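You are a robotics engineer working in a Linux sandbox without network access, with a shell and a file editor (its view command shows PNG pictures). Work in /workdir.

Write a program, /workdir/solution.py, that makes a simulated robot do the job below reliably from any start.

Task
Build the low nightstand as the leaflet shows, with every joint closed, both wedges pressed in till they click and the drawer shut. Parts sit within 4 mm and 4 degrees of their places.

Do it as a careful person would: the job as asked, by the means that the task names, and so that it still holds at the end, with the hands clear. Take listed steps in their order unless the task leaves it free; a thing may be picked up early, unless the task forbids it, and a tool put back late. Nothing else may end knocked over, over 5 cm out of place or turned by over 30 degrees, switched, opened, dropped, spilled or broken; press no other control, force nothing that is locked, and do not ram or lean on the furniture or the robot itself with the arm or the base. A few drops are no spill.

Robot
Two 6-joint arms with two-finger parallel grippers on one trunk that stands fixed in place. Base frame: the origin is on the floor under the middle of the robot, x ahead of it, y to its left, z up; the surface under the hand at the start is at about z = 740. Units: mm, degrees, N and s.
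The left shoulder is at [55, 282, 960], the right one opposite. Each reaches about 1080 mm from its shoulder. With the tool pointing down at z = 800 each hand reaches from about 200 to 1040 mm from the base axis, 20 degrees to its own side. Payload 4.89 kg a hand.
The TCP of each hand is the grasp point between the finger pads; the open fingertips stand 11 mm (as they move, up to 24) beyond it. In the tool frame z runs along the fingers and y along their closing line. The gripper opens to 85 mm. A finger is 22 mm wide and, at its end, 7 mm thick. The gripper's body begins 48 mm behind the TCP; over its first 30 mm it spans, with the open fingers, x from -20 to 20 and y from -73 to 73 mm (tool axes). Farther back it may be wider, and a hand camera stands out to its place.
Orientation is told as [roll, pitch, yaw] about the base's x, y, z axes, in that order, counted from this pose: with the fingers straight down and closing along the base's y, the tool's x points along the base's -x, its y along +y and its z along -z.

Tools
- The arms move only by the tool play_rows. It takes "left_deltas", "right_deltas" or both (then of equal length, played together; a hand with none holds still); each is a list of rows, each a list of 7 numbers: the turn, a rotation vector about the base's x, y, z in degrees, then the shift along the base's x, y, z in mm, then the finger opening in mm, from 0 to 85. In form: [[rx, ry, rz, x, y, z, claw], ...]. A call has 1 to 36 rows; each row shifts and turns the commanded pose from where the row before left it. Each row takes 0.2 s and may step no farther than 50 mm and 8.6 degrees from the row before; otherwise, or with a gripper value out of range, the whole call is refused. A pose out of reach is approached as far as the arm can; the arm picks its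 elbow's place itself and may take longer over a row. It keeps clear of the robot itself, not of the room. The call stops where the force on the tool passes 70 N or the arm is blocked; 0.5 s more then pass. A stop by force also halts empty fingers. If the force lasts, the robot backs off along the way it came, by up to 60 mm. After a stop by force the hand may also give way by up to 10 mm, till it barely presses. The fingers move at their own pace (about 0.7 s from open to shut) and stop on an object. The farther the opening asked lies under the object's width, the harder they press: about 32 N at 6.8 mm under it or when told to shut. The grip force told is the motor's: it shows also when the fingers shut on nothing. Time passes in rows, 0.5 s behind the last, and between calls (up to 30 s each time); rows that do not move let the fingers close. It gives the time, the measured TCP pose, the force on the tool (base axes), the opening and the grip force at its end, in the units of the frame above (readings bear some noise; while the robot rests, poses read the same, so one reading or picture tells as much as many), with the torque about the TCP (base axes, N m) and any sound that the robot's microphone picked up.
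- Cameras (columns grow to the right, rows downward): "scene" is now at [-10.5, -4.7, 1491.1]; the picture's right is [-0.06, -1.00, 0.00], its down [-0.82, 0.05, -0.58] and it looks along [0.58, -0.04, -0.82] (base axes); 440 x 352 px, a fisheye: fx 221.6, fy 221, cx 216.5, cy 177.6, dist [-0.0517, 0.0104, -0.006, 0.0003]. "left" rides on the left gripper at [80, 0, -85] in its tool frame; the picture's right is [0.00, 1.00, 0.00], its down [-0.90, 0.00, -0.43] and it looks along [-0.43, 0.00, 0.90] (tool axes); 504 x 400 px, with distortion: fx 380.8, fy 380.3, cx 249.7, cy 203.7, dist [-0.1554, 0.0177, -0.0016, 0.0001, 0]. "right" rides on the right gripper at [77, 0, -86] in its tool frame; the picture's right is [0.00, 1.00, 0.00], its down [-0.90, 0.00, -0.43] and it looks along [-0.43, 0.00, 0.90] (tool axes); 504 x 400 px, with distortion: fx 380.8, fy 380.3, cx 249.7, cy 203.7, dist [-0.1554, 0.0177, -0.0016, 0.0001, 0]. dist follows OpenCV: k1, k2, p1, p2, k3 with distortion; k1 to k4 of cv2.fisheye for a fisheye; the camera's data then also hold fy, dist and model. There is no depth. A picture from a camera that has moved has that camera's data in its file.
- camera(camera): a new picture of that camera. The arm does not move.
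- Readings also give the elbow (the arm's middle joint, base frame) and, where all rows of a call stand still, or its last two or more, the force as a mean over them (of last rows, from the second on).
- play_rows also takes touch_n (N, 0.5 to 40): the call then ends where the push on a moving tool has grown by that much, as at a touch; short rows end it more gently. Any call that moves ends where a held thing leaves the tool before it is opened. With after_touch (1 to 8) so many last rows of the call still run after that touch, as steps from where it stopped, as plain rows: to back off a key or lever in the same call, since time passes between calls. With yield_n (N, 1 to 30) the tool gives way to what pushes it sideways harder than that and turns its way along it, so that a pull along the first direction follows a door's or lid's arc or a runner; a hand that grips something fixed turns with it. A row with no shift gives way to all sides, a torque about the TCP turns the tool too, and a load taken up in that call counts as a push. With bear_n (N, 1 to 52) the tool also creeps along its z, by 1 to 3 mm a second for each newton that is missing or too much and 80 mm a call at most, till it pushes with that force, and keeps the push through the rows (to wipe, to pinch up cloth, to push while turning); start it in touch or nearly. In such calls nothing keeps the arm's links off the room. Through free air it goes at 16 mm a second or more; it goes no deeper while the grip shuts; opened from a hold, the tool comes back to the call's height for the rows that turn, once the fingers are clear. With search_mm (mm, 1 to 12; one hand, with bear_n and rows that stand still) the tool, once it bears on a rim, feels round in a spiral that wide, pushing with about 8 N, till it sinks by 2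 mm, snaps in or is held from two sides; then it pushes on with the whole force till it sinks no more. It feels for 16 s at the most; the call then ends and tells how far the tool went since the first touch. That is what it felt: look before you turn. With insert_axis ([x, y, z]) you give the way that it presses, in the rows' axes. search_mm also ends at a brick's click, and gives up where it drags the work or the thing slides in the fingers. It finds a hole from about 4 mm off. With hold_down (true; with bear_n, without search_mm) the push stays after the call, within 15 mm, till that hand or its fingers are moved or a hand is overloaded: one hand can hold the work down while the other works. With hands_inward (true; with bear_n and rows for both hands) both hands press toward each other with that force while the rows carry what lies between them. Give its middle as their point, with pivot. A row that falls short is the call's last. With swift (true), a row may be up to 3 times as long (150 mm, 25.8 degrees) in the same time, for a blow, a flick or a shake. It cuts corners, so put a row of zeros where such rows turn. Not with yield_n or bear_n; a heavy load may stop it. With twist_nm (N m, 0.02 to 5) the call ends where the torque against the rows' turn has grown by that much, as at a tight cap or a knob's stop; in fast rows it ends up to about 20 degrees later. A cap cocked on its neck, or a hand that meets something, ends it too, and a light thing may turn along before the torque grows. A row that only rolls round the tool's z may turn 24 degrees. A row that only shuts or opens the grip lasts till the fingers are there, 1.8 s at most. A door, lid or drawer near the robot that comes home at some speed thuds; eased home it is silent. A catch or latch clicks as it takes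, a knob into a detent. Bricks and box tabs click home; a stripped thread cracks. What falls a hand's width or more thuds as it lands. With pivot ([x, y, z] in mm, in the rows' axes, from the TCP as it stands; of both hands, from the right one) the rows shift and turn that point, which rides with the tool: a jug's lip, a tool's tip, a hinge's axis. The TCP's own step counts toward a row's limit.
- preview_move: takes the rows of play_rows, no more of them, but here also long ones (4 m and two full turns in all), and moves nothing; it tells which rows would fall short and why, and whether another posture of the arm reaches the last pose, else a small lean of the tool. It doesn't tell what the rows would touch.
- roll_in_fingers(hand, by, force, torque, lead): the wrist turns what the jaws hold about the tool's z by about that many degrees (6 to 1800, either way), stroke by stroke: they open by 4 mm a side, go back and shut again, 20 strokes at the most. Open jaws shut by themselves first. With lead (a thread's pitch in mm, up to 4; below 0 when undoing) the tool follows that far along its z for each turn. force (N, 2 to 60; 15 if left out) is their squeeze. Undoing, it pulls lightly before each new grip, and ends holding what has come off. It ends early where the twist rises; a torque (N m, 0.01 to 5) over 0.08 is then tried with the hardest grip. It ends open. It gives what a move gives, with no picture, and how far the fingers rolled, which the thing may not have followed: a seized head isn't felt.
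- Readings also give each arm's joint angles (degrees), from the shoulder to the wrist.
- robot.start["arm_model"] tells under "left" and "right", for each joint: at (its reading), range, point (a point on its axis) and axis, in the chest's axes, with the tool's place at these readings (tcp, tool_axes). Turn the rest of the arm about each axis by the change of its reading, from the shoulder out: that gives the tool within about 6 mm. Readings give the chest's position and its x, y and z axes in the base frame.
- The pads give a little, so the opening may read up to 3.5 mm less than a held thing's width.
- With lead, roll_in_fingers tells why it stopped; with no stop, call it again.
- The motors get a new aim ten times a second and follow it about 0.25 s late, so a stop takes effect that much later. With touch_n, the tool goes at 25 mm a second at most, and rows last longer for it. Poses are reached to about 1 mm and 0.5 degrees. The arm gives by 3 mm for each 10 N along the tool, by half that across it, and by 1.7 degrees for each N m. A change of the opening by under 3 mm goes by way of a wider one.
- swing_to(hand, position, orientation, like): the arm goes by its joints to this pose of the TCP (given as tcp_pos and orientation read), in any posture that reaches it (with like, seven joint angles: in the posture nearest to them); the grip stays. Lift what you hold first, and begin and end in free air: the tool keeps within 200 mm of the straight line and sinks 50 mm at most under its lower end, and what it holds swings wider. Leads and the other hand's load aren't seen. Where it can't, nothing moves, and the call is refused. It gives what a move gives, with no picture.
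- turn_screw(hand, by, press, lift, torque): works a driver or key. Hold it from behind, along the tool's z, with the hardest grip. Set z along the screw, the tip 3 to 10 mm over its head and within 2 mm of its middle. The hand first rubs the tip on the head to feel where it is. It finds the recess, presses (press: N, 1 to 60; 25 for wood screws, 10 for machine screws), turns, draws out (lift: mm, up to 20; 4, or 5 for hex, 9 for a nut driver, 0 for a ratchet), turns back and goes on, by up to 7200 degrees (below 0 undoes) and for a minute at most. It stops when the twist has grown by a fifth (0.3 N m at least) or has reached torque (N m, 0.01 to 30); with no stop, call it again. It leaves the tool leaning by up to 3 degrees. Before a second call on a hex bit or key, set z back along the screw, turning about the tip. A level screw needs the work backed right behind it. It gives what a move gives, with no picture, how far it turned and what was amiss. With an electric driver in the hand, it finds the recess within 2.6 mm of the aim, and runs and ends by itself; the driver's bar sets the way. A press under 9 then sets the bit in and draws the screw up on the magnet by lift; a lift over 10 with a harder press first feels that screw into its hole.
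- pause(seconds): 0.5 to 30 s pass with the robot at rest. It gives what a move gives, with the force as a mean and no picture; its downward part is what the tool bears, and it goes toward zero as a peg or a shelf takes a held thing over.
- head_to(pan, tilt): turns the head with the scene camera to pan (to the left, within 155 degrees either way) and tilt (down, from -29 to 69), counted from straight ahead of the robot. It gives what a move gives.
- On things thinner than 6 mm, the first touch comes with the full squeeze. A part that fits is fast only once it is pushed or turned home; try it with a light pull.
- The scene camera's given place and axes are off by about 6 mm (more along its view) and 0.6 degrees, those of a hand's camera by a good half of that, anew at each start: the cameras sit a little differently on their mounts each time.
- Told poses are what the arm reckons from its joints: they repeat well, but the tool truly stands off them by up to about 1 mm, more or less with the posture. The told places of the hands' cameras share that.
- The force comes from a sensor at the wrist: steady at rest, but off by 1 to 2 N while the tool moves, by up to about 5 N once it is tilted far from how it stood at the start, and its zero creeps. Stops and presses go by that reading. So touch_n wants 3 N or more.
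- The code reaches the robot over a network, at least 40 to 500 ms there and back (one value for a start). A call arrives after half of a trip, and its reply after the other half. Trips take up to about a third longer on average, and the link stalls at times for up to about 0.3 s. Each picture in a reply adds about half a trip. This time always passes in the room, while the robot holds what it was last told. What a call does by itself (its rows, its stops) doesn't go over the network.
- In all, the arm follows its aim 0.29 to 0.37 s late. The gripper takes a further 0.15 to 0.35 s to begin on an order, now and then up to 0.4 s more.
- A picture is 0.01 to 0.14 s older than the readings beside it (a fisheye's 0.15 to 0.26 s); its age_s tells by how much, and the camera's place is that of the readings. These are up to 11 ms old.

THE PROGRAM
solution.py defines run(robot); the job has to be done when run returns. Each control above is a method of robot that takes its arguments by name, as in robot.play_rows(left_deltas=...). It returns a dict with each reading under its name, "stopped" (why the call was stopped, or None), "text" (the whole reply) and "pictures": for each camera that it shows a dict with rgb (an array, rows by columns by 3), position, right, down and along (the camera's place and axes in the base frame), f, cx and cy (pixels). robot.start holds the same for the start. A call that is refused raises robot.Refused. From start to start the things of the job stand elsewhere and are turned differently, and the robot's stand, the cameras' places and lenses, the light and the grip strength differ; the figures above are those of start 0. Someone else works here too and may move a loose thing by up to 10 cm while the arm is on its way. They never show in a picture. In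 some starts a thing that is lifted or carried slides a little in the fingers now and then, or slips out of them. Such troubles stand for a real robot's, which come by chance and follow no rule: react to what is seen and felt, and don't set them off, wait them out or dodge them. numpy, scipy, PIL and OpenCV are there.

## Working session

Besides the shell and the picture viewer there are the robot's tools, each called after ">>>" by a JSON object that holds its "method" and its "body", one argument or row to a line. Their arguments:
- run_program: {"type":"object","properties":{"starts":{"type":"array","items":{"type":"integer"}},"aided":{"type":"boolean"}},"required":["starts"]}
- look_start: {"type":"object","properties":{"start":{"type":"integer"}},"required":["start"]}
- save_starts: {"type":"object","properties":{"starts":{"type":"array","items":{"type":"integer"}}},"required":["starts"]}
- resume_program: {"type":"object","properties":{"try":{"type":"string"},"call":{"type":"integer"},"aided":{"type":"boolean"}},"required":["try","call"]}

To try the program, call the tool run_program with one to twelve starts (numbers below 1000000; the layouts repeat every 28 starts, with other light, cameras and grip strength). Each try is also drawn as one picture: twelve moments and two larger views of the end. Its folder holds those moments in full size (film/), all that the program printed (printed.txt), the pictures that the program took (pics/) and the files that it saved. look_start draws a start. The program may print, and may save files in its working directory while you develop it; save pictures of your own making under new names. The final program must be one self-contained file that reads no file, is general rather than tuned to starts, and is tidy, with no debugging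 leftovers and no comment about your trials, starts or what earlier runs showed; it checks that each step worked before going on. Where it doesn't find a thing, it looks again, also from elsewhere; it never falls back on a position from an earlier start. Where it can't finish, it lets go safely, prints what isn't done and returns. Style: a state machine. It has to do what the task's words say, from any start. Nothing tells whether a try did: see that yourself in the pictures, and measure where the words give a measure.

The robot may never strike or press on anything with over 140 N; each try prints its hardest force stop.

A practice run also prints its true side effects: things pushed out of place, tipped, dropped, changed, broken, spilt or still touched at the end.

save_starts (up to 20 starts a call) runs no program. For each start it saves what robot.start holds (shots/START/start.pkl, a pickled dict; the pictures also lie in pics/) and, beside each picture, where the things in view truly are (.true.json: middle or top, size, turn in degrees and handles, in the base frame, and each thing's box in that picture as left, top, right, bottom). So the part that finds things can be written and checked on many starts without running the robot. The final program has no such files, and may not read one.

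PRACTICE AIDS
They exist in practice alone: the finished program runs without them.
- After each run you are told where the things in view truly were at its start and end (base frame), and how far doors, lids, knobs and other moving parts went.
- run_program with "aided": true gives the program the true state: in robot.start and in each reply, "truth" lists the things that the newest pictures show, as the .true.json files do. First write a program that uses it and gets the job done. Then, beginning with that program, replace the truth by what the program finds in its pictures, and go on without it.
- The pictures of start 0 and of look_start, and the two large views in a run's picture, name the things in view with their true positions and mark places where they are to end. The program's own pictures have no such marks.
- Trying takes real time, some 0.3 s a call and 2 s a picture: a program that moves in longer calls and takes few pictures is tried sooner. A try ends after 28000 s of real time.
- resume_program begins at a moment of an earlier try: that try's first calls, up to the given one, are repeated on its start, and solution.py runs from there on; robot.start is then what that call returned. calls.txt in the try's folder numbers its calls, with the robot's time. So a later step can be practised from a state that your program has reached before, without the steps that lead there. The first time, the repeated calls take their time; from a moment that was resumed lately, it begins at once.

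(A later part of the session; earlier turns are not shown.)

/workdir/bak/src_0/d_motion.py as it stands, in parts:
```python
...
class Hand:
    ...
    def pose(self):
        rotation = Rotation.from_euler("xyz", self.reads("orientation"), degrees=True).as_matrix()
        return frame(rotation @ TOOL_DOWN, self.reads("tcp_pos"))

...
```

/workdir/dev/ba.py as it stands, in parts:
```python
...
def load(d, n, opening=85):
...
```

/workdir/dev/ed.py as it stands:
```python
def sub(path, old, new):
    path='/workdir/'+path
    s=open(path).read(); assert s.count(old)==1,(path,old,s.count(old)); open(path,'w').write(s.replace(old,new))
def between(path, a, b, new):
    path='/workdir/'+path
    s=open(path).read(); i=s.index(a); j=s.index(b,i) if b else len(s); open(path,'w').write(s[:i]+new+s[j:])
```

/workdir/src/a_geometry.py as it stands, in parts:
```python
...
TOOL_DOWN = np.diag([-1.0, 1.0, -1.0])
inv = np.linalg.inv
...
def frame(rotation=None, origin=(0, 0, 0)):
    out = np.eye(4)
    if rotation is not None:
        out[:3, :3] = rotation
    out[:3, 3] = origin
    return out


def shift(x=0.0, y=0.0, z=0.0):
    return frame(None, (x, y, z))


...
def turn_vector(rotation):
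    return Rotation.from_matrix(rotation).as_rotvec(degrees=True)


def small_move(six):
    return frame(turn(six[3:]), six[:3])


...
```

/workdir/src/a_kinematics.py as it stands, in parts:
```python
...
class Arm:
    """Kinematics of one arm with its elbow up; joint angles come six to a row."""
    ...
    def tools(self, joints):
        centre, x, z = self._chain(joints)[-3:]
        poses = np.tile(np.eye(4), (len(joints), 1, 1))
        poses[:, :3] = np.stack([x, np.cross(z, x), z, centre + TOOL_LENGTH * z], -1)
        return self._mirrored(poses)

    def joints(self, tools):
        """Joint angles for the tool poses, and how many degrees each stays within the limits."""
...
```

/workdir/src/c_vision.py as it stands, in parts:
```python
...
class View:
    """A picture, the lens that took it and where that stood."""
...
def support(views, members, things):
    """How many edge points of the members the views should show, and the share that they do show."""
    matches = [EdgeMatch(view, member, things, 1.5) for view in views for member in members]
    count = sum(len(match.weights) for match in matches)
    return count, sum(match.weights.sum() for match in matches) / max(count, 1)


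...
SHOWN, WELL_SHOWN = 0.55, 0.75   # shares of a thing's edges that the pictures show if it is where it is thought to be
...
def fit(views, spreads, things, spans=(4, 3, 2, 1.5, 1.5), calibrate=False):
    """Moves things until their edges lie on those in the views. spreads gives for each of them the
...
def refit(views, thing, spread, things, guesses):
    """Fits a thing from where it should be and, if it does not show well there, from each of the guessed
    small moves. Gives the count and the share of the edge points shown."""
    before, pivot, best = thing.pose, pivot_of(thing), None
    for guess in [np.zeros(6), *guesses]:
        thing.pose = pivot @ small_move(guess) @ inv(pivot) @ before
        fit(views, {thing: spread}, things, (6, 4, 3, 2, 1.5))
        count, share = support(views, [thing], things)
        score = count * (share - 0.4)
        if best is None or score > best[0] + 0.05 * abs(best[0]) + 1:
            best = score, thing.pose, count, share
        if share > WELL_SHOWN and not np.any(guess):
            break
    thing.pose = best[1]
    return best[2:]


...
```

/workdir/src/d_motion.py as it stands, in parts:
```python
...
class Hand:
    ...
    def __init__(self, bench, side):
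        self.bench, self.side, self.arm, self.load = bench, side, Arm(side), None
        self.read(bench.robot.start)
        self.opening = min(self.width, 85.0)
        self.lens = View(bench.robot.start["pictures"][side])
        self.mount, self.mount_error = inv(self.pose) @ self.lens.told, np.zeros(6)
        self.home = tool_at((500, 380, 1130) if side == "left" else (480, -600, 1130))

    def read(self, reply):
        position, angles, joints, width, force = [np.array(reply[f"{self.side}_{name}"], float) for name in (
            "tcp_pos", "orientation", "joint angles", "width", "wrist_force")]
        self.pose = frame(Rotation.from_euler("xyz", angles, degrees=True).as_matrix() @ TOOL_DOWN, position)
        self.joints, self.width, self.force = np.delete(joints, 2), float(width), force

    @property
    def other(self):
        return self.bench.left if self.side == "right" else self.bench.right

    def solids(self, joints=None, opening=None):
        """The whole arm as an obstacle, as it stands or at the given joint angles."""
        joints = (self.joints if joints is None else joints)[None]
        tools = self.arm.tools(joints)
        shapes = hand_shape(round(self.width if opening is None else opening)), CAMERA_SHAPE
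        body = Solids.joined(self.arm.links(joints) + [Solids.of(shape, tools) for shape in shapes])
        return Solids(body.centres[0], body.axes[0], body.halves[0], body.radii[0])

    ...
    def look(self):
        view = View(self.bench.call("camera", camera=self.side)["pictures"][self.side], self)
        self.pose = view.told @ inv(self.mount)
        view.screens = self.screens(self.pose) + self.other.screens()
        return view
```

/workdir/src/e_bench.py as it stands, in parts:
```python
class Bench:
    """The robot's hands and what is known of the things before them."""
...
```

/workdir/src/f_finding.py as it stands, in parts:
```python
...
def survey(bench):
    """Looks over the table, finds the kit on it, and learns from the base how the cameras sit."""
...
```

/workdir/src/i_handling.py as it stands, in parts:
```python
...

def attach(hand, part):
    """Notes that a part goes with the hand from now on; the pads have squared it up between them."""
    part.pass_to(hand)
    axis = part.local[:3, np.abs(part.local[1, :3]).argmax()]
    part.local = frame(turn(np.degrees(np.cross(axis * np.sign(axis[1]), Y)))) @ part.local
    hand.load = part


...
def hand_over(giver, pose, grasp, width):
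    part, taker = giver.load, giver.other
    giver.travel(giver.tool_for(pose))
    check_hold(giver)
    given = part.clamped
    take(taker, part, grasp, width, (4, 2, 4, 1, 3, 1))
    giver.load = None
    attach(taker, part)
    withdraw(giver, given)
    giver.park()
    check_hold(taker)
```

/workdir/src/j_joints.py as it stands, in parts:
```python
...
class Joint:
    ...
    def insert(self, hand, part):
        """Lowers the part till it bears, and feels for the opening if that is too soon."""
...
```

```bash
cd /workdir; cat src/j_joints.py src/z_machine.py; for f in dev/mk.sh dev/main.py dev/hook.py dev/last.sh dev/ov.py dev/env.py dev/ed.py dev/build.py; do echo "#### $f"; cat $f; done
```

```text
# ---------------------------------------------------------------------------
# The joints, in the base's frame
# ---------------------------------------------------------------------------
class Joint:
    """The place of one part in the nightstand, and the way of putting it there."""
    shape = None
    turns = [np.eye(4)]   # the turns that leave the part the same
    way = ()              # shifts from the seat: where the hand lets go, places it passes, where it starts
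    entry = ()            # the shift at which the part is about to meet its mates
    tips = ()             # the points of the part that have to find their way in

    def __init__(self, bench, name, seat, mates=()):
        self.bench, self.name, self.seat, self.mates, self.part = bench, name, seat, mates, None

    def preference(self, grasps):
        """Costs of grasps that do not suit the joint."""
        return 0.0

    def guides(self):
        """The things that the part goes into, with their leeway."""
        return {mate.part: SEATED for mate in self.mates} or {self.bench.base: SETTLED}

    def aim(self, by=(0, 0, 0)):
        """The seat so shifted, where the mates as last seen put it."""
        base = self.bench.base.pose
        tips = place(self.seat, self.tips)
        errors = [mate.part.local @ inv(mate.seat) for mate in self.mates] or [np.eye(4)]
        nearest = [tips[norm(tips[:, :2] - mate.seat[:2, 3], axis=1).argmin()] for mate in self.mates]
        if len(errors) == 1:
            middle, found, yaw = tips.mean(0), place(errors[0], tips.mean(0)), heading(errors[0])
        else:
            ends = np.array([place(error, tip) for error, tip in zip(errors, nearest)])
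            middle, found = np.mean(nearest, 0), ends.mean(0)
            yaw = np.degrees(np.cross(unit(nearest[1] - nearest[0]), unit(ends[1] - ends[0]))[2])
        return base @ shift(*found) @ spin(Z, yaw) @ shift(*(by - middle)) @ self.seat

    def costs(self, transfer, among):
        """For each of the part's turns, the costs of making the joint with each hold."""
        among = among + self.preference(transfer.grasps)
        return np.array([among + transfer.along([self.aim(by) @ same for by in self.way], among) for same in self.turns])

    def error(self, part):
        """How far the part's tips are from their seat, in the base's axes."""
        off = place(part.pose, self.tips) - place(self.aim(), self.tips)
        return off @ self.bench.base.pose[:3, :3]

    def measure(self, hand, views=()):
        """Finds the held part and its mates, with the other hand's camera too if need be."""
        part, things = hand.load, self.bench.things
        views, spreads = [*views, check_hold(hand)], {part: HELD, **self.guides()}
        tips = place(part.pose, self.tips)
        if len(views) == 1 and max(doubt(views, thing, spread, things, tips) for thing, spread in spreads.items()) > 0.5:
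            views.append(look_for_best([hand.other], spreads, tips, views))
        for thing, spread in spreads.items():
            confirm(views, thing, spread)
        fit(views, spreads, things, (2, 1.5, 1.5))

    def make(self, hand):
        part = hand.load
        hand.travel(hand.tool_for(self.aim(self.way[-1])))
        self.measure(hand)
        hand.glide(hand.tool_for(self.aim(self.entry)), 5)
        self.insert(hand, part)
        let_go(hand, self.bench.base)
        self.part = part
        self.finish(hand)

    def insert(self, hand, part):
        """Lowers the part till it bears, and feels for the opening if that is too soon."""
        hand.line(moved(hand.pose, -(self.entry[2] + 4) * Z), 4, touch_n=4)
        for _ in range(3):
            if self.error(part)[:, 2].mean() < 1.5:
                return
            hand.play([hand.pose] * 3, bear_n=15, search_mm=3, insert_axis=[0, 0, -1])
        raise Trouble(f"the {self.name} does not go home")

    def finish(self, hand):
        pass


class PostJoint(Joint):
    shape, way, entry, tips = POST, [(0, 0, 0), (0, 0, 48)], (0, 0, 38), [(0, 0, -34)]

    def preference(self, grasps):
        heights, upward = grasps.poses[:, 2, 3], grasps.poses[:, 2, 2]
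        return np.where((heights < 140) & (upward < 0.05), np.maximum(heights - 80, 0) / 60, np.inf)


def leaflet(bench):
    """The joints in the order in which they are to be made."""
    right = PostJoint(bench, "right post", shift(110, -133, 38))
    left = PostJoint(bench, "left post", shift(110, 133, 38) @ spin(Z, 180))
    return [right, left]


# ---------------------------------------------------------------------------
# The state machine
# ---------------------------------------------------------------------------
State = enum.Enum("State", "SURVEY CHOOSE PLAN PICK_UP SET_DOWN HAND_OVER JOIN RECOVER END")


class Builder:
    """Each state has a method of its name, which does its work and gives the next state."""

    def __init__(self, robot):
        self.bench = Bench(robot)
        self.joints = leaflet(self.bench)
        self.state, self.joint, self.part, self.step, self.grasps, self.trouble = State.SURVEY, *[None] * 5

    def advance(self):
        try:
            self.state = getattr(self, self.state.name.lower())()
        except Trouble as trouble:
            print(f"{self.state.name}: {trouble}")
            self.state, self.trouble = State.RECOVER, trouble

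    def survey(self):
        survey(self.bench)
        return State.CHOOSE

    def choose(self):
        self.joint = next((joint for joint in self.joints if not joint.part), None)
        if self.joint is None:
            return State.END
        self.part = min(self.bench.loose(self.joint.shape), key=lambda part: abs(part.middle[1]))
        return State.PLAN

    def plan(self):
        transfer = Transfer(self.bench, self.part)
        costs = self.joint.costs(transfer, transfer.any)
        self.grasps, self.step = transfer.grasps, transfer.first_step(costs.min(0))
        if self.step is None:
            raise Trouble(f"there is no way to get the {self.part.name} to its place")
        if not transfer.held:
            return State.PICK_UP
        if self.step.station is None:
            self.part.local = self.part.local @ inv(self.joint.turns[costs[:, self.step.hold[0], -1].argmin()])
            return State.JOIN
        return State.SET_DOWN if self.step.taken is None else State.HAND_OVER

    def pick_up(self):
        side, grasp = self.step.hold
        hand = self.bench.hands[side]
        hand.other.park()
        pick_up(hand, self.part, self.grasps.poses[grasp], self.grasps.widths[grasp])
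        return State.PLAN

    def set_down(self):
        set_down(self.part.carrier, self.step.station)
        return State.PLAN

    def hand_over(self):
        grasp = self.step.taken
        hand_over(self.part.carrier, self.step.station, self.grasps.poses[grasp], self.grasps.widths[grasp])
        return State.PLAN

    def join(self):
        self.joint.make(self.part.carrier)
        return State.CHOOSE

    def recover(self):
        return State.END


def run(robot):
    builder = Builder(robot)
    while builder.state is not State.END:
        builder.advance()
#### dev/mk.sh
#!/bin/bash
# mk.sh [run-prefix call] [extra python]: dev build, optionally resuming from the last state at that call
cd /workdir; : > /tmp/extra.py
if [ -n "$1" ] && [ "$1" != - ]; then f=$(ls -tr /workdir/runs/$1*/state_$(printf %04d $2)_${4:-}*.pkl | tail -1); echo "RESUME = '$f'" >> /tmp/extra.py; echo $f; fi
[ -n "$3" ] && echo "$3" >> /tmp/extra.py
python dev/build.py dev/hook.py dev/main.py /tmp/extra.py && python -m py_compile solution.py
#### dev/main.py
import os
os.makedirs('ov', exist_ok=True)
def draw(v, things, all_things, sc=2, span=2):
    im = cv2.resize(np.ascontiguousarray(v.rgb[:, :, ::-1]), None, fx=sc, fy=sc, interpolation=cv2.INTER_CUBIC)
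    for t in things:
        m = EdgeMatch(v, t, all_things, span)
        for p, o, w in zip(m.pixels, m.offsets, m.weights):
            c = (255, 0, 0) if w < .2 else (0, 255, 0) if abs(o) < .7 else (0, 0, 255)
            cv2.circle(im, tuple(np.round(((p + .5) * sc - .5) * 16).astype(int)), 16, c, -1, cv2.LINE_AA, 4)
    return np.ascontiguousarray(im[::-1, ::-1])
def rel(a, b):
    d = inv(a) @ b
    return np.r_[d[:3, 3], turn_vector(d[:3, :3])].round(1)
def truth_of(thing):
    ts = [t for t in (ROBOT.truth or []) if thing.name.split()[-1] in t['name']]
    if not ts: return ''
    t = min(ts, key=lambda t: norm(np.array(t['centre']) - thing.middle))
    return f"mine-true {(thing.middle - t['centre']).round(1).tolist()} tilt {t['tilt']}"
_refit = refit
def refit(views, thing, spread, things, guesses):
    before, pivot = thing.pose, pivot_of(thing)
    out = _refit(views, thing, spread, things, guesses)
    log('   FIT', thing.name, len(views), 'n=%d share=%.2f' % out, 'moved', rel(pivot, thing.pose @ inv(before) @ pivot), truth_of(thing))
    cv2.imwrite(f'ov/{ROBOT.n:04d}_{thing.name.split()[-1]}.jpg', np.hstack([draw(v, [thing], things) for v in views[-2:]]))
    return out
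_advance = Builder.advance
def advance(self):
    if self.state.name != 'PLAN':
        g = self.grasps
        if self.state.name in ('CHOOSE', 'JOIN', 'RECOVER'): self.grasps = None
        save_state(ROBOT, self, self.state.name); self.grasps = g
    s = self.state; t0 = time.process_time()
    log('##', ROBOT.n, s.name, self.joint and self.joint.name)
    _advance(self)
    if self.state.name == 'RECOVER': log('!! TROUBLE', self.trouble)
    if s.name == 'SURVEY': log([h.mount_error for h in self.bench.hands], [(t.name, t.middle.round().tolist()) for t in self.bench.things])
    if s.name == 'PLAN' and self.state.name != 'RECOVER' and self.step is not None and hasattr(self.step, 'hold'):
        g = self.grasps; i = self.step.hold[1]
        log('   STEP', self.state.name, 'hand', self.step.hold[0], 'w', g.widths[i], 'cover %.2f' % g.covers[i], g.poses[i][:3, 3].round(), g.poses[i][:3, 2], 'station', None if self.step.station is None else self.step.station[:3, 3].round(), self.step.taken, '%.1fs' % (time.process_time() - t0))
Builder.advance = advance
def run(robot):
    global ROBOT
    ROBOT = Proxy(robot)
    if RESUME:
        builder = load_state(ROBOT, RESUME)
        if 'left_tcp_pos' in robot.start:
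            for h in builder.bench.hands: h.read(robot.start)
        patch(builder)
    else: builder = Builder(ROBOT)
    try:
        while builder.state is not State.END and not until(builder): builder.advance()
        after(builder)
    except Exception:
        log(traceback.format_exc()); print(traceback.format_exc()[-600:])
    print('calls', ROBOT.n, 't', ROBOT.t, 'made', sum(bool(j.part) for j in builder.joints))
RESUME = None
def patch(builder):
    """bring the pickled joints up to date with the source"""
    old = {j.name: j for j in builder.joints}; new = leaflet(builder.bench)
    for j in new:
        if j.name in old:
            j.part = old[j.name].part
            if builder.joint is old[j.name]: builder.joint = j
    builder.joints = new
def until(builder): return False
def after(builder): pass
#### dev/hook.py

# ---- development aids (never part of the final program) ----
import pickle, time, sys, traceback
np.set_printoptions(suppress=True, linewidth=220, precision=2)
LOG = open('log.txt', 'w', buffering=1)
def log(*a): print(*a, file=LOG)
class Proxy:
    def __init__(s, robot, n=0):
        s._r, s.n, s.start, s.Refused, s.truth, s.t = robot, n, robot.start, robot.Refused, None, 0
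    def __getattr__(s, name):
        f = getattr(s._r, name)
        def call(**k):
            t0 = time.time()
            s.n += 1
            try: r = f(**k)
            except s.Refused as e:
                log(s.n, name, 'REFUSED', e); raise
            if r.get('truth'): s.truth = r['truth']
            o = {a: (np.round(b, 2).tolist() if not isinstance(b, (str, bool)) else b) for a, b in k.items() if not a.endswith('_deltas')}
            msg = ''
            for h in ('left', 'right'):
                if h + '_deltas' in k:
                    d = np.array(k[h + '_deltas'])
                    msg += f" {h[0].upper()}x{len(d)} d={d[:, 3:6].sum(0).round(1).tolist()} c={d[-1, 6]:.0f} -> {r[h + '_tcp_pos']} {r[h + '_orientation']} F{r[h + '_wrist_force']} M{r[h + '_moment']} w={r[h + '_width']} g={r[h + '_grip_force']}"
            extra = [l for l in r['text'].split('\n') if l and not l.startswith(('time', 'left_', 'right_', 'chest', 'head ', 'left joints', 'right joints'))] if name != 'camera' else ''
            s.t = r.get('time', s.t)
            log(f"{s.n} t={s.t} {name if name != 'play_rows' else ''}{o or ''}{msg}", extra or '')
            return r
        return call
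class _P(pickle.Pickler):
    def persistent_id(s, o):
        if isinstance(o, Proxy): return 'ROBOT'
        if isinstance(o, (type, Shape)) or type(o).__name__ in ('Kind', 'function'):
            for k, v in globals().items():
                if v is o: return k
class _U(pickle.Unpickler):
    def persistent_load(s, k): return s.robot if k == 'ROBOT' else globals()[k]
def save_state(robot, obj, tag):
    with open(f'state_{robot.n:04d}_{tag}.pkl', 'wb') as f: _P(f).dump(obj)
def load_state(robot, path):
    u = _U(open(path, 'rb')); u.robot = robot
    if robot is not None: robot.n = int(path.split('state_')[1][:4])
    return u.load()
def pose_text(T):
    return f"{T[:3, 3].round(1).tolist()} rot {turn_vector(T[:3, :3]).round(2).tolist()}"
#### dev/last.sh
#!/bin/bash
# last.sh [n] [width] [run-prefix] [grep]: a run's log, shortened
d=$(ls -d /workdir/runs/${3:-}* | tail -1); echo $d
sed -e "s/; the commanded pose now lies on the row's line, as far along as the tool got//; s/the force on the tool changed by as much as was asked/TOUCH/; s/ (right hand)//; s/ (left hand)//; s/; the commanded pose is now the measured one//; s/, / /g; s/camera{'camera': /cam /" $d/log.txt | grep -E "${4:-.}" | tail -n ${1:-60} | cut -c1-${2:-300}
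#### dev/ov.py
"""ov.py run-prefix call... : overlays side by side in /tmp/a.png"""
import sys, glob, cv2, numpy as np
d = sorted(glob.glob(f'/workdir/runs/{sys.argv[1]}*'))[-1]
ims = []
for n in sys.argv[2:]:
    for f in sorted(glob.glob(f'{d}/ov/{int(n.split("_")[0]):04d}_{n.split("_")[1] if "_" in n else ""}*.jpg')):
        im = cv2.imread(f)
        for k in range(im.shape[1] // 1008):
            ims.append(cv2.putText(cv2.resize(im[:, k * 1008:(k + 1) * 1008], (756, 600), interpolation=cv2.INTER_AREA), f.split('/')[-1][:-4], (5, 22), 0, .7, (0, 255, 255), 2))
n = min(2, len(ims))
while len(ims) % n: ims.append(ims[0] * 0)
cv2.imwrite('/tmp/a.png', np.vstack([np.hstack(ims[i:i + n]) for i in range(0, len(ims), n)]))
#### dev/env.py
import sys, os, pickle, glob, json, time
os.environ['OMP_NUM_THREADS'] = '1'
for _f in sorted(glob.glob('/workdir/src/*.py')):
    exec(compile(open(_f).read(), _f, 'exec'))
np.set_printoptions(suppress=True, linewidth=200, precision=2)
def draw(v, things, all_things=None, sc=2, span=2):
    im = cv2.resize(np.ascontiguousarray(v.rgb[:, :, ::-1]), None, fx=sc, fy=sc, interpolation=cv2.INTER_CUBIC)
    for t in things:
        m = EdgeMatch(v, t, all_things or things, span)
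        for p, o, w in zip(m.pixels, m.offsets, m.weights):
            c = (255, 0, 0) if w < .2 else (0, 255, 0) if abs(o) < .7 else (0, 0, 255)
            cv2.circle(im, tuple(np.round(((p + .5) * sc - .5) * 16).astype(int)), 14, c, -1, cv2.LINE_AA, 4)
    return np.ascontiguousarray(im[::-1, ::-1]) if not v.fisheye else im
def mosaic(ims, n, path):
    ims = list(ims)
    while len(ims) % n: ims.append(np.zeros_like(ims[0]))
    cv2.imwrite(path, np.vstack([np.hstack(ims[i:i+n]) for i in range(0, len(ims), n)]))
def load_survey(d):
    start, out = pickle.load(open(f'{d}/survey.pkl', 'rb'))
    class R: pass
    R.start = start
    b = Bench(R); views = []; truth = {}
    for side, reading, r in out:
        h = getattr(b, side)
        for k in b.hands: k.read(reading)
        v = View(r['pictures'][side], h); v.screens = h.screens(h.pose) + h.other.screens(); views.append(v)
        for t in r.get('truth', []): truth[(t['name'], tuple(t['centre']))] = t
    return b, views, list(truth.values())
def load_view(b, path):
    """a picture of a run as a View of the bench's hand"""
    pic = json.load(open(path.replace('.png', '.json'))); pic['rgb'] = cv2.imread(path)[:, :, ::-1].copy()
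    h = b.left if 'left' in os.path.basename(path) else b.right
    v = View(pic, h); v.screens = h.screens(v.told @ inv(h.mount)); return v
_cwd = os.getcwd(); os.chdir('/tmp'); exec(open('/workdir/dev/hook.py').read()); os.chdir(_cwd)
def log(*a): print(*a)
def rel(a, b):
    d = inv(a) @ b
    return np.r_[d[:3, 3], turn_vector(d[:3, :3])].round(2)
def state(run, n, tag=''):
    return load_state(None, sorted(glob.glob(f'/workdir/runs/{run}*/state_{n:04d}_{tag}*.pkl'), key=os.path.getmtime)[-1])
def pic(run, n):
    d = sorted(glob.glob(f'/workdir/runs/{run}*'))[-1]
    calls = [int(l.split()[0]) for l in open(d + '/log.txt') if ' camera{' in l]
    files = sorted([f for f in glob.glob(d + '/pics/*.png') if not os.path.basename(f).startswith('000')], key=lambda f: int(os.path.basename(f).split('_')[0]))
    return files[len(files) - len(calls) + calls.index(n)]
#### dev/ed.py
def sub(path, old, new):
    path='/workdir/'+path
    s=open(path).read(); assert s.count(old)==1,(path,old,s.count(old)); open(path,'w').write(s.replace(old,new))
def between(path, a, b, new):
    path='/workdir/'+path
    s=open(path).read(); i=s.index(a); j=s.index(b,i) if b else len(s); open(path,'w').write(s[:i]+new+s[j:])
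#### dev/build.py
"""python dev/build.py [extra files...] -> solution.py"""
import sys, glob
files = sorted(glob.glob('/workdir/src/*.py')) + sys.argv[1:]
open('/workdir/solution.py', 'w').write(''.join(open(f).read() + ('\n\n' if f in sys.argv else '') for f in files))
```

```bash
cd /workdir; ls start0/pics pics runs/013_start0 | head -60; dev/last.sh 70 260 013
```

```text
pics:

runs/013_start0:
calls.txt
film
film.png
log.txt
ov
pics
printed.txt
solution.py
state_0000_SURVEY.pkl
state_0026_CHOOSE.pkl
state_0026_PICK_UP.pkl
state_0032_SET_DOWN.pkl
state_0039_PICK_UP.pkl
state_0046_RECOVER.pkl

start0/pics:
000_left.json
000_left.png
000_right.json
000_right.png
000_scene.json
000_scene.png
/workdir/runs/013_start0
## 0 SURVEY None
1 t=2.6  Lx9 d=[178.9 -277.2 -130.1] c=85 -> [707.3 -6.8 960.8] [0.2 -19.3 -19.9] F[0.1 1.7 -0.1] M[-0.21 0.01 -0.09] w=85.1 g=0.1 
2 t=2.6 cam 'left'} 
3 t=5.9  Lx11 d=[107.9 198.3 91.1] c=85 -> [815.7 191.4 1051.7] [-0.3 -9.9 -64.9] F[-0.4 1.1 0.1] M[-0.16 -0.09 0.01] w=85.1 g=0.0 
4 t=5.9 cam 'left'} 
5 t=8.6  Lx8 d=[-19.0 -21.7 42.3] c=85 -> [796.2 169.8 1094.4] [-0.2 0.7 -10.2] F[0.0 0.6 -0.3] M[-0.05 0.02 0.0] w=85.1 g=0.1 
6 t=8.6 cam 'left'} 
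7 t=10.6  Lx5 d=[-97.9 104.8 -68.7] c=85 -> [698.0 274.1 1025.6] [-0.2 -24.6 -19.8] F[0.4 1.3 0.2] M[-0.16 0.05 -0.07] w=85.1 g=0.1 
8 t=10.6 cam 'left'} 
9 t=14.6  Lx15 d=[122.2 -18.1 11.7] c=85 -> [820.6 256.1 1036.6] [0.1 -9.5 65.1] F[0.4 0.1 -0.1] M[0.0 0.09 0.01] w=85.1 g=0.0 
10 t=14.6 cam 'left'} 
11 t=17.7  Lx10 d=[-12.2 146.3 65.3] c=85 -> [808.5 402.3 1102.7] [0.0 0.5 0.1] F[-0.1 -0.3 0.5] M[0.04 -0.02 -0.01] w=85.1 g=0.1 
12 t=17.7 cam 'left'} 
13 t=20.3  Lx8 d=[-308.6 -22.0 26.9] c=85 -> [499.2 380.9 1129.1] [-0.1 0.0 0.2] F[-0.1 0.9 0.3] M[-0.09 0.02 -0.01] w=85.1 g=0.0 
14 t=23.5  Rx7 d=[124.0 182.4 65.3] c=85 -> [815.0 -143.8 1074.4] [-0.2 -2.6 14.9] F[-0.1 0.3 0.8] M[-0.04 -0.01 -0.01] w=85.1 g=0.0 
15 t=23.5 cam 'right'} 
16 t=27.1  Rx8 d=[41.0 -175.5 -76.1] c=85 -> [855.6 -318.2 997.8] [0.1 -9.7 70.1] F[-0.3 -0.4 0.4] M[0.07 -0.06 0.02] w=85.1 g=0.0 
17 t=27.1 cam 'right'} 
18 t=30.1  Rx10 d=[-12.6 -32.5 71.9] c=85 -> [843.1 -351.4 1069.5] [0.2 5.6 0.0] F[0.1 0.0 0.7] M[0.03 0.0 0.0] w=85.1 g=0.1 
19 t=30.1 cam 'right'} 
20 t=32.3  Rx6 d=[-19.5 -208.1 15.9] c=85 -> [823.4 -559.0 1085.8] [-0.2 3.6 0.1] F[1.5 -0.4 0.6] M[0.06 0.21 0.0] w=85.1 g=0.0 
21 t=32.3 cam 'right'} 
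22 t=35.3  Rx10 d=[33.8 198.4 -87.4] c=85 -> [857.3 -360.6 998.6] [-0.1 -9.7 -69.9] F[0.1 0.5 1.6] M[-0.01 0.02 0.0] w=85.1 g=0.1 
23 t=35.3 cam 'right'} 
24 t=38.1  Rx9 d=[-118.3 14.5 -69.5] c=85 -> [739.3 -346.1 928.5] [-0.2 -29.3 -9.9] F[-0.4 0.6 1.4] M[0.0 0.06 -0.04] w=85.1 g=0.1 
25 t=38.1 cam 'right'} 
26 t=41.4  Rx11 d=[-259.7 -253.7 200.3] c=85 -> [479.7 -599.8 1129.5] [0.0 -0.5 -0.1] F[0.6 -0.1 0.8] M[0.02 0.08 -0.01] w=85.1 g=0.1 
[array([ 0.96  7.4   5.1  -0.29  0.27  0.09]) array([ 0.14  3.93 -0.08  0.32 -0.22  0.45])] [('base' [954.0 -115.0 759.0]) ('wedge block' [753.0 -111.0 750.0]) ('left side arm' [780.0 -580.0 765.0]) ('right side arm' [951.0 -553.0 765.0]) ('post' [922.0 -310.0
## 26 CHOOSE None
## 26 PLAN right post
   STEP PICK_UP hand 1 w 34.0 cover 0.46 [-20.   0. 133.] [1. 0. 0.] station [ 939. -329.  793.] None 2.7s
## 26 PICK_UP right post
27 t=76.4  Rx16 d=[441.4 289.6 -304.7] c=42 -> [920.4 -311.2 825.1] [-0.3 0.5 0.3] F[0.1 0.1 1.2] M[0.01 0.01 0.01] w=41.9 g=0.0 
28 t=76.4 cam 'right'} 
   FIT post 1 n=154 share=0.99 moved [-0.   0.6  0.   0.  -0.  -0. ] mine-true [-0.9 -0.6 0.0] tilt 90
29 t=80.5 {'touch_n': 12} Rx7 d=[0.4 1.5 -50.4] c=42 -> [921.1 -309.1 774.5] [0.2 0.0 0.3] F[0.3 0.6 0.9] M[-0.07 0.04 0.01] w=41.9 g=0.1 
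30 t=82.7  Rx1 d=[0.0 0.0 0.0] c=0 -> [921.1 -309.1 774.6] [0.2 -0.4 0.4] F[-0.4 0.0 3.5] M[0.07 0.31 0.05] w=33.9 g=31.7 
31 t=84.5  Rx5 d=[0.0 0.0 40.0] c=0 -> [921.5 -309.2 813.9] [0.2 -0.4 0.3] F[-0.1 -0.2 -1.9] M[0.05 -0.02 -0.02] w=33.9 g=31.9 
32 t=84.5 cam 'right'} 
   FIT post 1 n=84 share=0.99 moved [ 0.  -0.4  0.4 -0.   0.2  0.1] mine-true [-0.3 -1.0 0.1] tilt 90
## 32 PLAN right post
   STEP SET_DOWN hand 1 w 34.0 cover 0.46 [-20.  -1. 133.] [ 1.    0.   -0.01] station [ 939. -329.  793.] None 2.3s
## 32 SET_DOWN right post
33 t=92.1  Rx19 d=[-26.2 106.5 38.9] c=0 -> [895.1 -202.5 852.7] [0.1 -0.3 -70.5] F[0.1 -0.5 -0.3] M[0.08 0.0 0.01] w=33.9 g=32.2 
34 t=92.1 cam 'right'} 
   FIT post 1 n=84 share=0.84 moved [ 0.  -0.   0.4 -0.  -0.5 -0.1] mine-true [-0.6 -0.5 -0.5] tilt 90
35 t=94.0  Rx4 d=[0.7 1.5 -27.5] c=0 -> [895.8 -201.4 825.7] [0.0 -0.3 -70.5] F[0.1 -0.2 -0.8] M[0.04 0.03 0.01] w=33.9 g=31.9 
36 t=96.0 {'touch_n': 4} Rx7 d=[-0.2 -1.4 -20.3] c=0 -> [895.9 -201.9 813.0] [-0.5 -0.1 -71.0] F[0.1 0.4 -0.9] M[-0.03 0.01 0.02] w=33.6 g=32.1 ["stopped in row 7: TOUCH"]
37 t=97.4  Rx1 d=[0.0 0.0 0.0] c=60 -> [895.9 -201.9 813.1] [-0.5 -0.1 -71.0] F[0.5 0.2 1.2] M[-0.02 0.06 0.0] w=60.0 g=0.0 
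38 t=99.2  Rx5 d=[0.4 0.2 50.0] c=60 -> [896.8 -201.9 862.7] [-0.5 -0.1 -71.0] F[0.5 0.0 0.6] M[0.02 0.06 -0.01] w=60.5 g=0.0 
39 t=99.2 cam 'right'} 
   FIT post 1 n=165 share=0.96 moved [ 0.  -0.  -0.  -0.  -0.  -0.5] mine-true [-1.0 0.0 -0.0] tilt 90
## 39 PLAN right post
   STEP PICK_UP hand 1 w 34.0 cover 0.58 [-16.   0. 119.] [ 0.71  0.   -0.71] station None None 0.4s
## 39 PICK_UP right post
40 t=108.2  Rx36 d=[6.2 13.4 4.3] c=60 -> [902.5 -188.0 868.1] [-15.8 36.0 86.7] F[0.4 0.9 2.1] M[0.12 0.18 -0.08] w=60.5 g=0.0 
41 t=110.0  Rx5 d=[-14.7 6.9 -23.2] c=60 -> [888.2 -181.6 844.5] [0.1 44.9 109.1] F[0.5 1.5 3.2] M[0.22 0.22 -0.12] w=60.0 g=0.0 
42 t=110.0 cam 'right'} 
   FIT post 1 n=172 share=0.87 moved [ 0.9 -0.1 -0.  -0.  -0.   0.1] mine-true [-0.0 -0.1 -0.0] tilt 90
43 t=113.1 {'touch_n': 12} Rx7 d=[13.8 -35.2 -34.9] c=60 -> [901.9 -216.3 809.6] [0.1 45.0 109.0] F[0.5 2.8 3.2] M[0.07 0.24 -0.17] w=60.0 g=0.0 
44 t=114.7  Rx1 d=[0.0 0.0 0.0] c=0 -> [901.9 -216.3 809.7] [0.1 45.0 109.0] F[0.6 1.5 3.7] M[-0.03 0.14 -0.13] w=33.9 g=32.1 
45 t=116.5  Rx5 d=[0.0 0.0 40.0] c=0 -> [902.2 -216.8 848.7] [0.1 45.0 109.0] F[-0.1 1.8 0.1] M[0.04 0.13 -0.09] w=33.9 g=31.8 
46 t=116.5 cam 'right'} 
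   FIT post 1 n=127 share=0.52 moved [ -6.4  -1.5 -13.4  -0.3   4.6   0.2] mine-true [-5.1 12.5 2.6] tilt 90
!! TROUBLE the post is not where it was
## 46 RECOVER right post
```

View /workdir/start0/pics/000_scene.png

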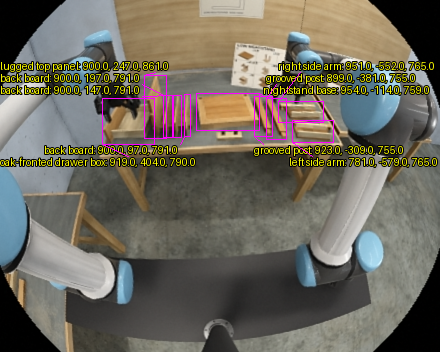

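```bash
cd /workdir; cat > /tmp/c1.py <<'E'
exec(open('/workdir/dev/env.py').read())
from scipy.optimize import least_squares
for d in sorted(glob.glob('/workdir/runs/007_*')):
    start, out = pickle.load(open(f'{d}/survey.pkl', 'rb'))
    class R: pass
    R.start = start
    b = Bench(R)
    for side in ('left','right'):
        h = getattr(b, side); h.read(start); P=[h.pose]; C=[View(start['pictures'][side]).told]; J=[h.arm.tools(h.joints[None])[0]]
        for s, reading, r in out:
            if s != side: continue
            h.read(reading); P.append(h.pose); C.append(View(r['pictures'][side]).told); J.append(h.arm.tools(h.joints[None])[0])
        def res(p):
            o=[]
            for a,c in zip(P,C):
                e = shift(*p[:3]) @ a @ h.mount @ small_move(p[3:9])
                o += list(e[:3,3]-c[:3,3]) + list(3*turn_vector(e[:3,:3]@c[:3,:3].T))
            return np.array(o+list(0.01*p))
        s = least_squares(res, np.zeros(9))
        r0=res(np.zeros(9))[:-9].reshape(-1,6); r=res(s.x)[:-9].reshape(-1,6)
        print(d[-7:], side, 'off', s.x[:3], 'mount', s.x[3:], 'rms0', r0.std(0), 'rms', r.std(0))
    if d.endswith('start0'): print(r0); print(r)
E
python /tmp/c1.py
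```

```text
_start0 left off [ 0.57 -1.17  0.13] mount [ 1.17 -0.24 -0.28  0.01  0.03  0.05] rms0 [0.68 0.38 0.21 0.13 0.22 0.19] rms [0.28 0.15 0.26 0.1  0.17 0.19]
_start0 right off [-1.23 -0.33  0.96] mount [0.27 0.88 1.34 0.05 0.04 0.06] rms0 [0.44 0.83 0.22 0.23 0.16 0.19] rms [0.12 0.19 0.14 0.18 0.1  0.16]
[[ 0.    0.    0.    0.    0.    0.  ]
 [-0.13 -0.23 -0.25 -0.05  0.03  0.09]
 [ 1.03 -1.33 -0.41  0.16 -0.17  0.06]
 [-0.24 -0.12 -0.08 -0.12 -0.19  0.27]
 [ 0.05  0.04 -0.12  0.04 -0.24  0.24]
 [ 0.36  1.58 -0.51 -0.36  0.28  0.16]
 [-0.36  0.76 -0.63 -0.55 -0.02 -0.35]]
[[ 0.14 -0.06  0.13  0.18  0.14 -0.12]
 [-0.07  0.06 -0.05  0.09  0.21 -0.03]
 [ 0.06 -0.17 -0.05  0.09  0.06 -0.03]
 [-0.18 -0.18 -0.08  0.04 -0.06  0.14]
 [ 0.14 -0.01 -0.08  0.21 -0.1   0.11]
 [-0.11 -0.05 -0.15 -0.17  0.14  0.07]
 [ 0.03  0.41  0.29 -0.32  0.08 -0.36]]
start11 left off [-1.16 -0.75  0.21] mount [ 1.12  1.18  0.71  0.05 -0.02  0.01] rms0 [0.69 0.74 0.34 0.26 0.1  0.04] rms [0.13 0.2  0.24 0.18 0.08 0.04]
start11 right off [-0.39  1.18  0.67] mount [-1.12  0.01  0.67  0.02 -0.02  0.05] rms0 [0.6  0.45 0.15 0.22 0.14 0.18] rms [0.11 0.24 0.14 0.19 0.13 0.18]
start13 left off [-1.24  0.4   0.65] mount [-0.41  0.75  0.99 -0.01 -0.01  0.05] rms0 [0.28 0.65 0.24 0.09 0.15 0.08] rms [0.11 0.06 0.14 0.08 0.12 0.08]
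start13 right off [0.62 1.09 0.03] mount [-1.12 -0.61  0.2   0.   -0.01 -0.02] rms0 [0.61 0.41 0.25 0.14 0.12 0.12] rms [0.18 0.15 0.21 0.14 0.12 0.12]
start17 left off [ 1.27 -0.52  0.45] mount [ 0.44 -1.36 -0.09  0.02  0.02 -0.02] rms0 [0.31 0.69 0.23 0.07 0.1  0.09] rms [0.12 0.14 0.19 0.09 0.11 0.09]
start17 right off [-0.95 -0.83 -0.13] mount [ 0.69  0.78  0.35  0.04 -0.01 -0.02] rms0 [0.49 0.48 0.26 0.08 0.09 0.11] rms [0.17 0.18 0.19 0.1  0.08 0.1 ]
_start2 left off [ 1.07  0.6  -0.22] mount [-0.5  -0.85 -0.61  0.02 -0.03  0.07] rms0 [0.43 0.67 0.39 0.08 0.18 0.11] rms [0.28 0.29 0.42 0.12 0.18 0.12]
_start2 right off [ 0.34 -0.91 -0.43] mount [ 0.81 -0.19 -0.5  -0.   -0.04  0.01] rms0 [0.4  0.48 0.11 0.14 0.06 0.1 ] rms [0.16 0.24 0.17 0.15 0.06 0.08]
_start4 left off [ 1.12  0.53 -0.65] mount [-0.28 -0.86 -0.88 -0.03 -0.03 -0.01] rms0 [0.41 0.58 0.37 0.07 0.06 0.09] rms [0.15 0.18 0.25 0.06 0.05 0.09]
_start4 right off [ 0.09 -1.25 -0.06] mount [ 1.02  0.09  0.22  0.03 -0.02 -0.02] rms0 [0.56 0.37 0.2  0.11 0.13 0.14] rms [0.2  0.14 0.2  0.1  0.12 0.14]
```

```bash
cd /workdir; cat > /tmp/e.py <<'E'
import sys; sys.path.insert(0,'/workdir/dev')
from ed import *
sub('src/d_motion.py', '''        self.bench, self.side, self.arm, self.load = bench, side, Arm(side), None
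        self.read(bench.robot.start)
        self.opening = min(self.width, 85.0)
        self.lens = View(bench.robot.start["pictures"][side])
        self.mount, self.mount_error = inv(self.pose) @ self.lens.told, np.zeros(6)
''', '''        self.bench, self.side, self.arm, self.load = bench, side, Arm(side), None
        self.bias, self.mount_error, self.sightings = np.zeros(3), np.zeros(6), []
        self.read(bench.robot.start)
        self.opening = min(self.width, 85.0)
        self.lens = View(bench.robot.start["pictures"][side])
        self._agree_with(self.lens)
''')
sub('src/d_motion.py', '''.as_matrix() @ TOOL_DOWN, position)
        self.joints, self.width, self.force = np.delete(joints, 2), float(width), force
''', '''.as_matrix() @ TOOL_DOWN,
                          position + self.bias)
        self.joints, self.width, self.force = np.delete(joints, 2), float(width), force

    def _agree_with(self, view):
        """Finds the camera's told place on the hand, and the offset between the told places and the readings."""
        rotation = self.pose[:3, :3]
        self.sightings.append((np.hstack([np.eye(3), rotation]), view.told[:3, 3] - self.pose[:3, 3] + self.bias,
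                               rotation.T @ view.told[:3, :3]))
        slopes, offsets, turns = zip(*self.sightings)
        found = np.linalg.lstsq(np.vstack([*slopes, 0.3 * np.eye(3, 6)]), np.concatenate([*offsets, np.zeros(3)]), None)[0]
        self.bias, self.mount = found[:3], frame(Rotation.from_matrix(turns).mean().as_matrix(), found[3:])
        self.pose = view.told @ inv(self.mount)
''')
sub('src/d_motion.py', '''        self.pose = view.told @ inv(self.mount)
        view.screens''', '''        self._agree_with(view)
        view.screens''')
between('src/i_handling.py', 'def attach(', 'def pick_up', '''def attach(hand, part, grasp):
    """Notes that a part goes with the hand from now on; the pads have centred it and squared it up."""
    off = inv(hand.pose) @ part.pose @ grasp
    part.carrier, hand.load = hand, part
    part.local = small_move(np.append(off[:3, 3], turn_vector(off[:3, :3])) * (1, 0, 1, 0, 1, 0)) @ inv(grasp)


''')
sub('src/i_handling.py', 'attach(hand, part)\n', 'attach(hand, part, grasp)\n')
sub('src/i_handling.py', 'attach(taker, part)\n', 'attach(taker, part, grasp)\n')
between('src/c_vision.py', '    for guess in [np.zeros(6), *guesses]:', '    thing.pose = best[1]', '''    for attempt, guess in enumerate([np.zeros(6), np.zeros(6), *guesses]):
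        thing.pose = pivot @ small_move(guess) @ inv(pivot) @ before
        fit(views, {thing: spread}, things, (12, 9, 6, 4, 3, 2, 1.5) if attempt else (6, 4, 3, 2, 1.5))
        count, share = support(views, [thing], things)
        score = count * (share - 0.4)
        if best is None or score > best[0] + 0.05 * abs(best[0]) + 1:
            best = score, thing.pose, count, share
        if best[3] > WELL_SHOWN and attempt == 1:
            break
''')
E
python /tmp/e.py; dev/mk.sh
```

```text
(no output)
```

>>> {"method": "run_program", "body": {
  "starts": [0],
  "aided": true
}}

```text
start 0: the program ran to its end; ended at 149 s after 57 calls; force stops 0; side effects: none; picture: runs/014_start0/film.png
truly, at the start (base frame, mm): nightstand base middle [954.0, -114.0, 759.0], turned -86.0 degrees; grooved post middle [923.0, -309.0, 755.0], turned -90.0 degrees; left side arm middle [781.0, -579.0, 765.0], turned 148.0 degrees; grooved post middle [899.0, -381.0, 755.0], turned -89.0 degrees; right side arm middle [951.0, -552.0, 765.0], turned 29.0 degrees; back board middle [900.0, 97.0, 791.0], turned 0.0 degrees; back board middle [900.0, 147.0, 791.0], turned 0.0 degrees; back board middle [900.0, 197.0, 791.0], turned 0.0 degrees; lugged top panel middle [900.0, 247.0, 861.0], turned 0.0 degrees; oak-fronted drawer box middle [919.0, 404.0, 790.0], turned 173.0 degrees; walnut wedge middle [753.0, -80.0, 765.0], turned -90.0 degrees; walnut wedge middle [753.0, -140.0, 765.0], turned -90.0 degrees
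truly, at the end (base frame, mm): nightstand base middle [954.0, -114.0, 759.0], turned -86.0 degrees; grooved post middle [1073.0, -239.0, 909.0], turned 94.0 degrees; left side arm middle [781.0, -579.0, 765.0], turned 148.0 degrees; grooved post middle [953.0, -397.0, 755.0], turned -89.0 degrees; right side arm middle [951.0, -552.0, 765.0], turned 29.0 degrees; back board middle [900.0, 97.0, 791.0], turned 0.0 degrees; back board middle [900.0, 147.0, 791.0], turned 0.0 degrees; back board middle [900.0, 197.0, 791.0], turned 0.0 degrees; lugged top panel middle [900.0, 247.0, 861.0], turned 0.0 degrees; oak-fronted drawer box middle [919.0, 404.0, 790.0], turned 173.0 degrees; leaflet middle [1291.0, -405.0, 873.0], turned -106.0 degrees
PICK_UP: the post is not where it was
calls 57 t 148.7 made 1
```

```bash
cd /workdir; dev/last.sh 52 260 014
```

```text
/workdir/runs/014_start0
30 t=82.7  Rx1 d=[0.0 0.0 0.0] c=0 -> [922.7 -309.9 773.3] [-0.1 0.1 0.1] F[1.1 0.2 1.4] M[-0.01 -0.15 -0.05] w=33.9 g=32.1 
31 t=84.5  Rx5 d=[0.0 0.0 40.0] c=0 -> [922.5 -309.8 812.6] [-0.2 0.2 0.0] F[0.4 -0.4 -2.0] M[0.07 0.05 0.0] w=33.9 g=32.0 
32 t=84.5 cam 'right'} 
   FIT post 1 n=82 share=0.99 moved [ 0.  -0.7 -0.2 -0.   0.2  0. ] mine-true [-1.0 -0.7 -0.5] tilt 90
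## 32 PLAN right post
   STEP SET_DOWN hand 1 w 34.0 cover 0.54 [-19.  -1. 133.] [ 1.  0. -0.] station [ 939. -329.  793.] None 1.6s
## 32 SET_DOWN right post
33 t=91.4  Rx19 d=[-26.0 106.8 38.5] c=0 -> [897.1 -202.7 851.4] [-0.2 -0.2 -70.4] F[1.1 0.3 -1.4] M[-0.02 0.15 0.0] w=33.9 g=31.6 
34 t=91.4 cam 'right'} 
   FIT post 1 n=82 share=0.82 moved [-0.  -0.   0.5 -0.  -0.3 -0. ] mine-true [-1.6 0.3 -0.3] tilt 90
35 t=93.3  Rx4 d=[-0.4 -0.3 -27.7] c=0 -> [896.1 -203.3 824.0] [0.4 0.1 -70.9] F[0.5 0.2 -1.5] M[-0.01 0.07 0.01] w=33.9 g=31.7 
36 t=95.3 {'touch_n': 4} Rx7 d=[0.6 0.3 -20.3] c=0 -> [896.8 -203.6 811.3] [-0.1 0.2 -70.8] F[0.5 0.5 1.2] M[-0.09 0.03 0.0] w=33.9 g=31.6 ["stopped in row 7: TOUCH"]
37 t=96.7  Rx1 d=[0.0 0.0 0.0] c=60 -> [896.8 -203.5 811.4] [-0.1 0.3 -70.8] F[0.7 0.3 1.6] M[-0.01 0.09 0.01] w=60.0 g=0.1 
38 t=98.5  Rx5 d=[0.2 -0.2 50.0] c=60 -> [896.7 -203.5 861.8] [-0.1 0.3 -70.8] F[0.8 0.3 -0.1] M[-0.03 0.11 -0.01] w=60.0 g=0.1 
39 t=98.5 cam 'right'} 
   FIT post 1 n=160 share=0.97 moved [-0.1 -0.  -0.  -0.  -0.  -0.2] mine-true [-2.2 0.0 -0.0] tilt 90
## 39 PLAN right post
   STEP PICK_UP hand 1 w 34.0 cover 0.58 [-16.   0. 119.] [ 0.71  0.   -0.71] station None None 0.3s
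## 39 PICK_UP right post
40 t=107.6  Rx36 d=[6.8 13.4 4.5] c=60 -> [903.2 -189.9 865.6] [-16.2 36.1 86.7] F[0.2 1.9 2.7] M[0.04 0.16 -0.12] w=60.0 g=0.0 
41 t=109.4  Rx5 d=[-14.5 7.0 -23.0] c=60 -> [888.8 -183.3 843.0] [-0.2 45.1 109.1] F[1.2 0.8 3.3] M[0.29 0.29 -0.16] w=60.0 g=0.1 
42 t=109.4 cam 'right'} 
   FIT post 1 n=170 share=0.86 moved [ 1.6 -0.2 -0.  -0.  -0.   0.1] mine-true [-0.6 -0.2 -0.0] tilt 90
43 t=112.6 {'touch_n': 12} Rx7 d=[13.1 -33.3 -34.8] c=60 -> [902.4 -217.2 808.2] [0.3 44.4 109.3] F[0.0 2.2 3.6] M[0.16 0.18 -0.09] w=60.0 g=0.1 
44 t=114.9  Rx1 d=[0.0 0.0 0.0] c=0 -> [902.4 -217.2 808.1] [0.2 44.5 109.3] F[-0.3 2.1 2.8] M[0.16 0.12 -0.08] w=33.9 g=31.8 
45 t=116.7  Rx5 d=[0.0 0.0 40.0] c=0 -> [902.6 -216.7 847.7] [0.3 44.5 109.3] F[0.0 2.1 0.6] M[0.04 0.15 -0.11] w=33.9 g=31.5 
46 t=116.7 cam 'right'} 
   FIT post 1 n=130 share=0.87 moved [-0.3 -0.6 -0.6  0.1 -0.2 -0.1] mine-true [-0.7 0.8 0.1] tilt 90
## 46 PLAN right post
   STEP JOIN hand 1 w 34.0 cover 0.60 [-15.   1. 118.] [ 0.71  0.   -0.7 ] station None None 0.0s
## 46 JOIN right post
47 t=125.1  Rx35 d=[155.8 -24.1 95.1] c=0 -> [1057.6 -240.8 942.7] [-0.1 -45.3 4.0] F[-2.0 1.8 -1.5] M[-0.14 -0.14 -0.19] w=33.9 g=31.8 
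48 t=125.1 cam 'right'} 
   FIT post 1 n=128 share=0.83 moved [-1.3  0.   0.3  0.  -0.1  0. ] mine-true [0.1 -0.3 4.6] tilt 0
49 t=130.6  Lx20 d=[424.4 -523.2 -262.9] c=85 -> [924.2 -142.6 866.7] [0.1 -52.6 -33.0] F[0.6 4.0 -1.2] M[-0.38 -0.12 -0.45] w=85.1 g=0.0 
50 t=130.6 cam 'left'} 
   FIT post 2 n=268 share=0.90 moved [ 2.6 -0.6  2.6  0.1  0.4  0.1] mine-true [-0.1 -0.9 0.9] tilt 0
   FIT base 2 n=264 share=0.98 moved [-0.1 -0.2 -0.  -0.   0.   0.1] mine-true [0.2 -1.5 -0.0] tilt 0
51 t=132.8  Rx2 d=[0.1 0.9 -7.0] c=0 -> [1058.0 -240.0 935.9] [-0.1 -45.3 4.0] F[-1.7 1.1 0.6] M[-0.08 0.1 -0.13] w=33.9 g=31.3 
52 t=135.9 {'touch_n': 4} Rx11 d=[0.0 0.0 -42.0] c=0 -> [1058.5 -240.0 898.0] [0.0 -45.3 3.9] F[-1.7 1.9 -0.4] M[-0.09 -0.04 -0.18] w=33.9 g=31.9 ["stopped in row 11: TOUCH"]
53 t=137.3  Rx1 d=[0.0 0.0 0.0] c=60 -> [1058.5 -240.0 898.1] [0.0 -45.3 3.9] F[-1.3 1.4 0.9] M[-0.08 -0.07 -0.15] w=60.8 g=0.0 
54 t=139.1  Rx5 d=[-35.5 -2.4 35.2] c=60 -> [1022.4 -242.3 933.5] [0.0 -45.3 3.9] F[-0.8 0.6 0.1] M[-0.01 -0.09 -0.08] w=60.8 g=0.0 
## 54 CHOOSE right post
## 54 PLAN left post
   STEP PICK_UP hand 1 w 34.0 cover 0.53 [-18.   0. 152.] [ 0.87  0.   -0.5 ] station [ 831. -112.  842.] 2114 2.1s
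## 54 PICK_UP left post
55 t=146.2  Lx20 d=[-424.6 523.9 263.6] c=85 -> [499.2 381.0 1130.2] [0.0 -0.2 0.0] F[0.4 0.3 -0.1] M[-0.03 0.08 0.01] w=85.1 g=0.1 
56 t=148.7  Rx8 d=[-167.8 -140.7 -117.9] c=60 -> [854.0 -383.4 815.4] [0.2 -30.2 1.0] F[-0.4 1.3 1.6] M[-0.11 0.06 -0.09] w=60.8 g=0.0 
57 t=148.7 cam 'right'} 
   FIT post 1 n=312 share=0.11 moved [-8.2 -8.6 -0.   0.   0.  -1. ] mine-true [-62.9 6.6 -0.0] tilt 90
!! TROUBLE the post is not where it was
## 57 RECOVER left post
```

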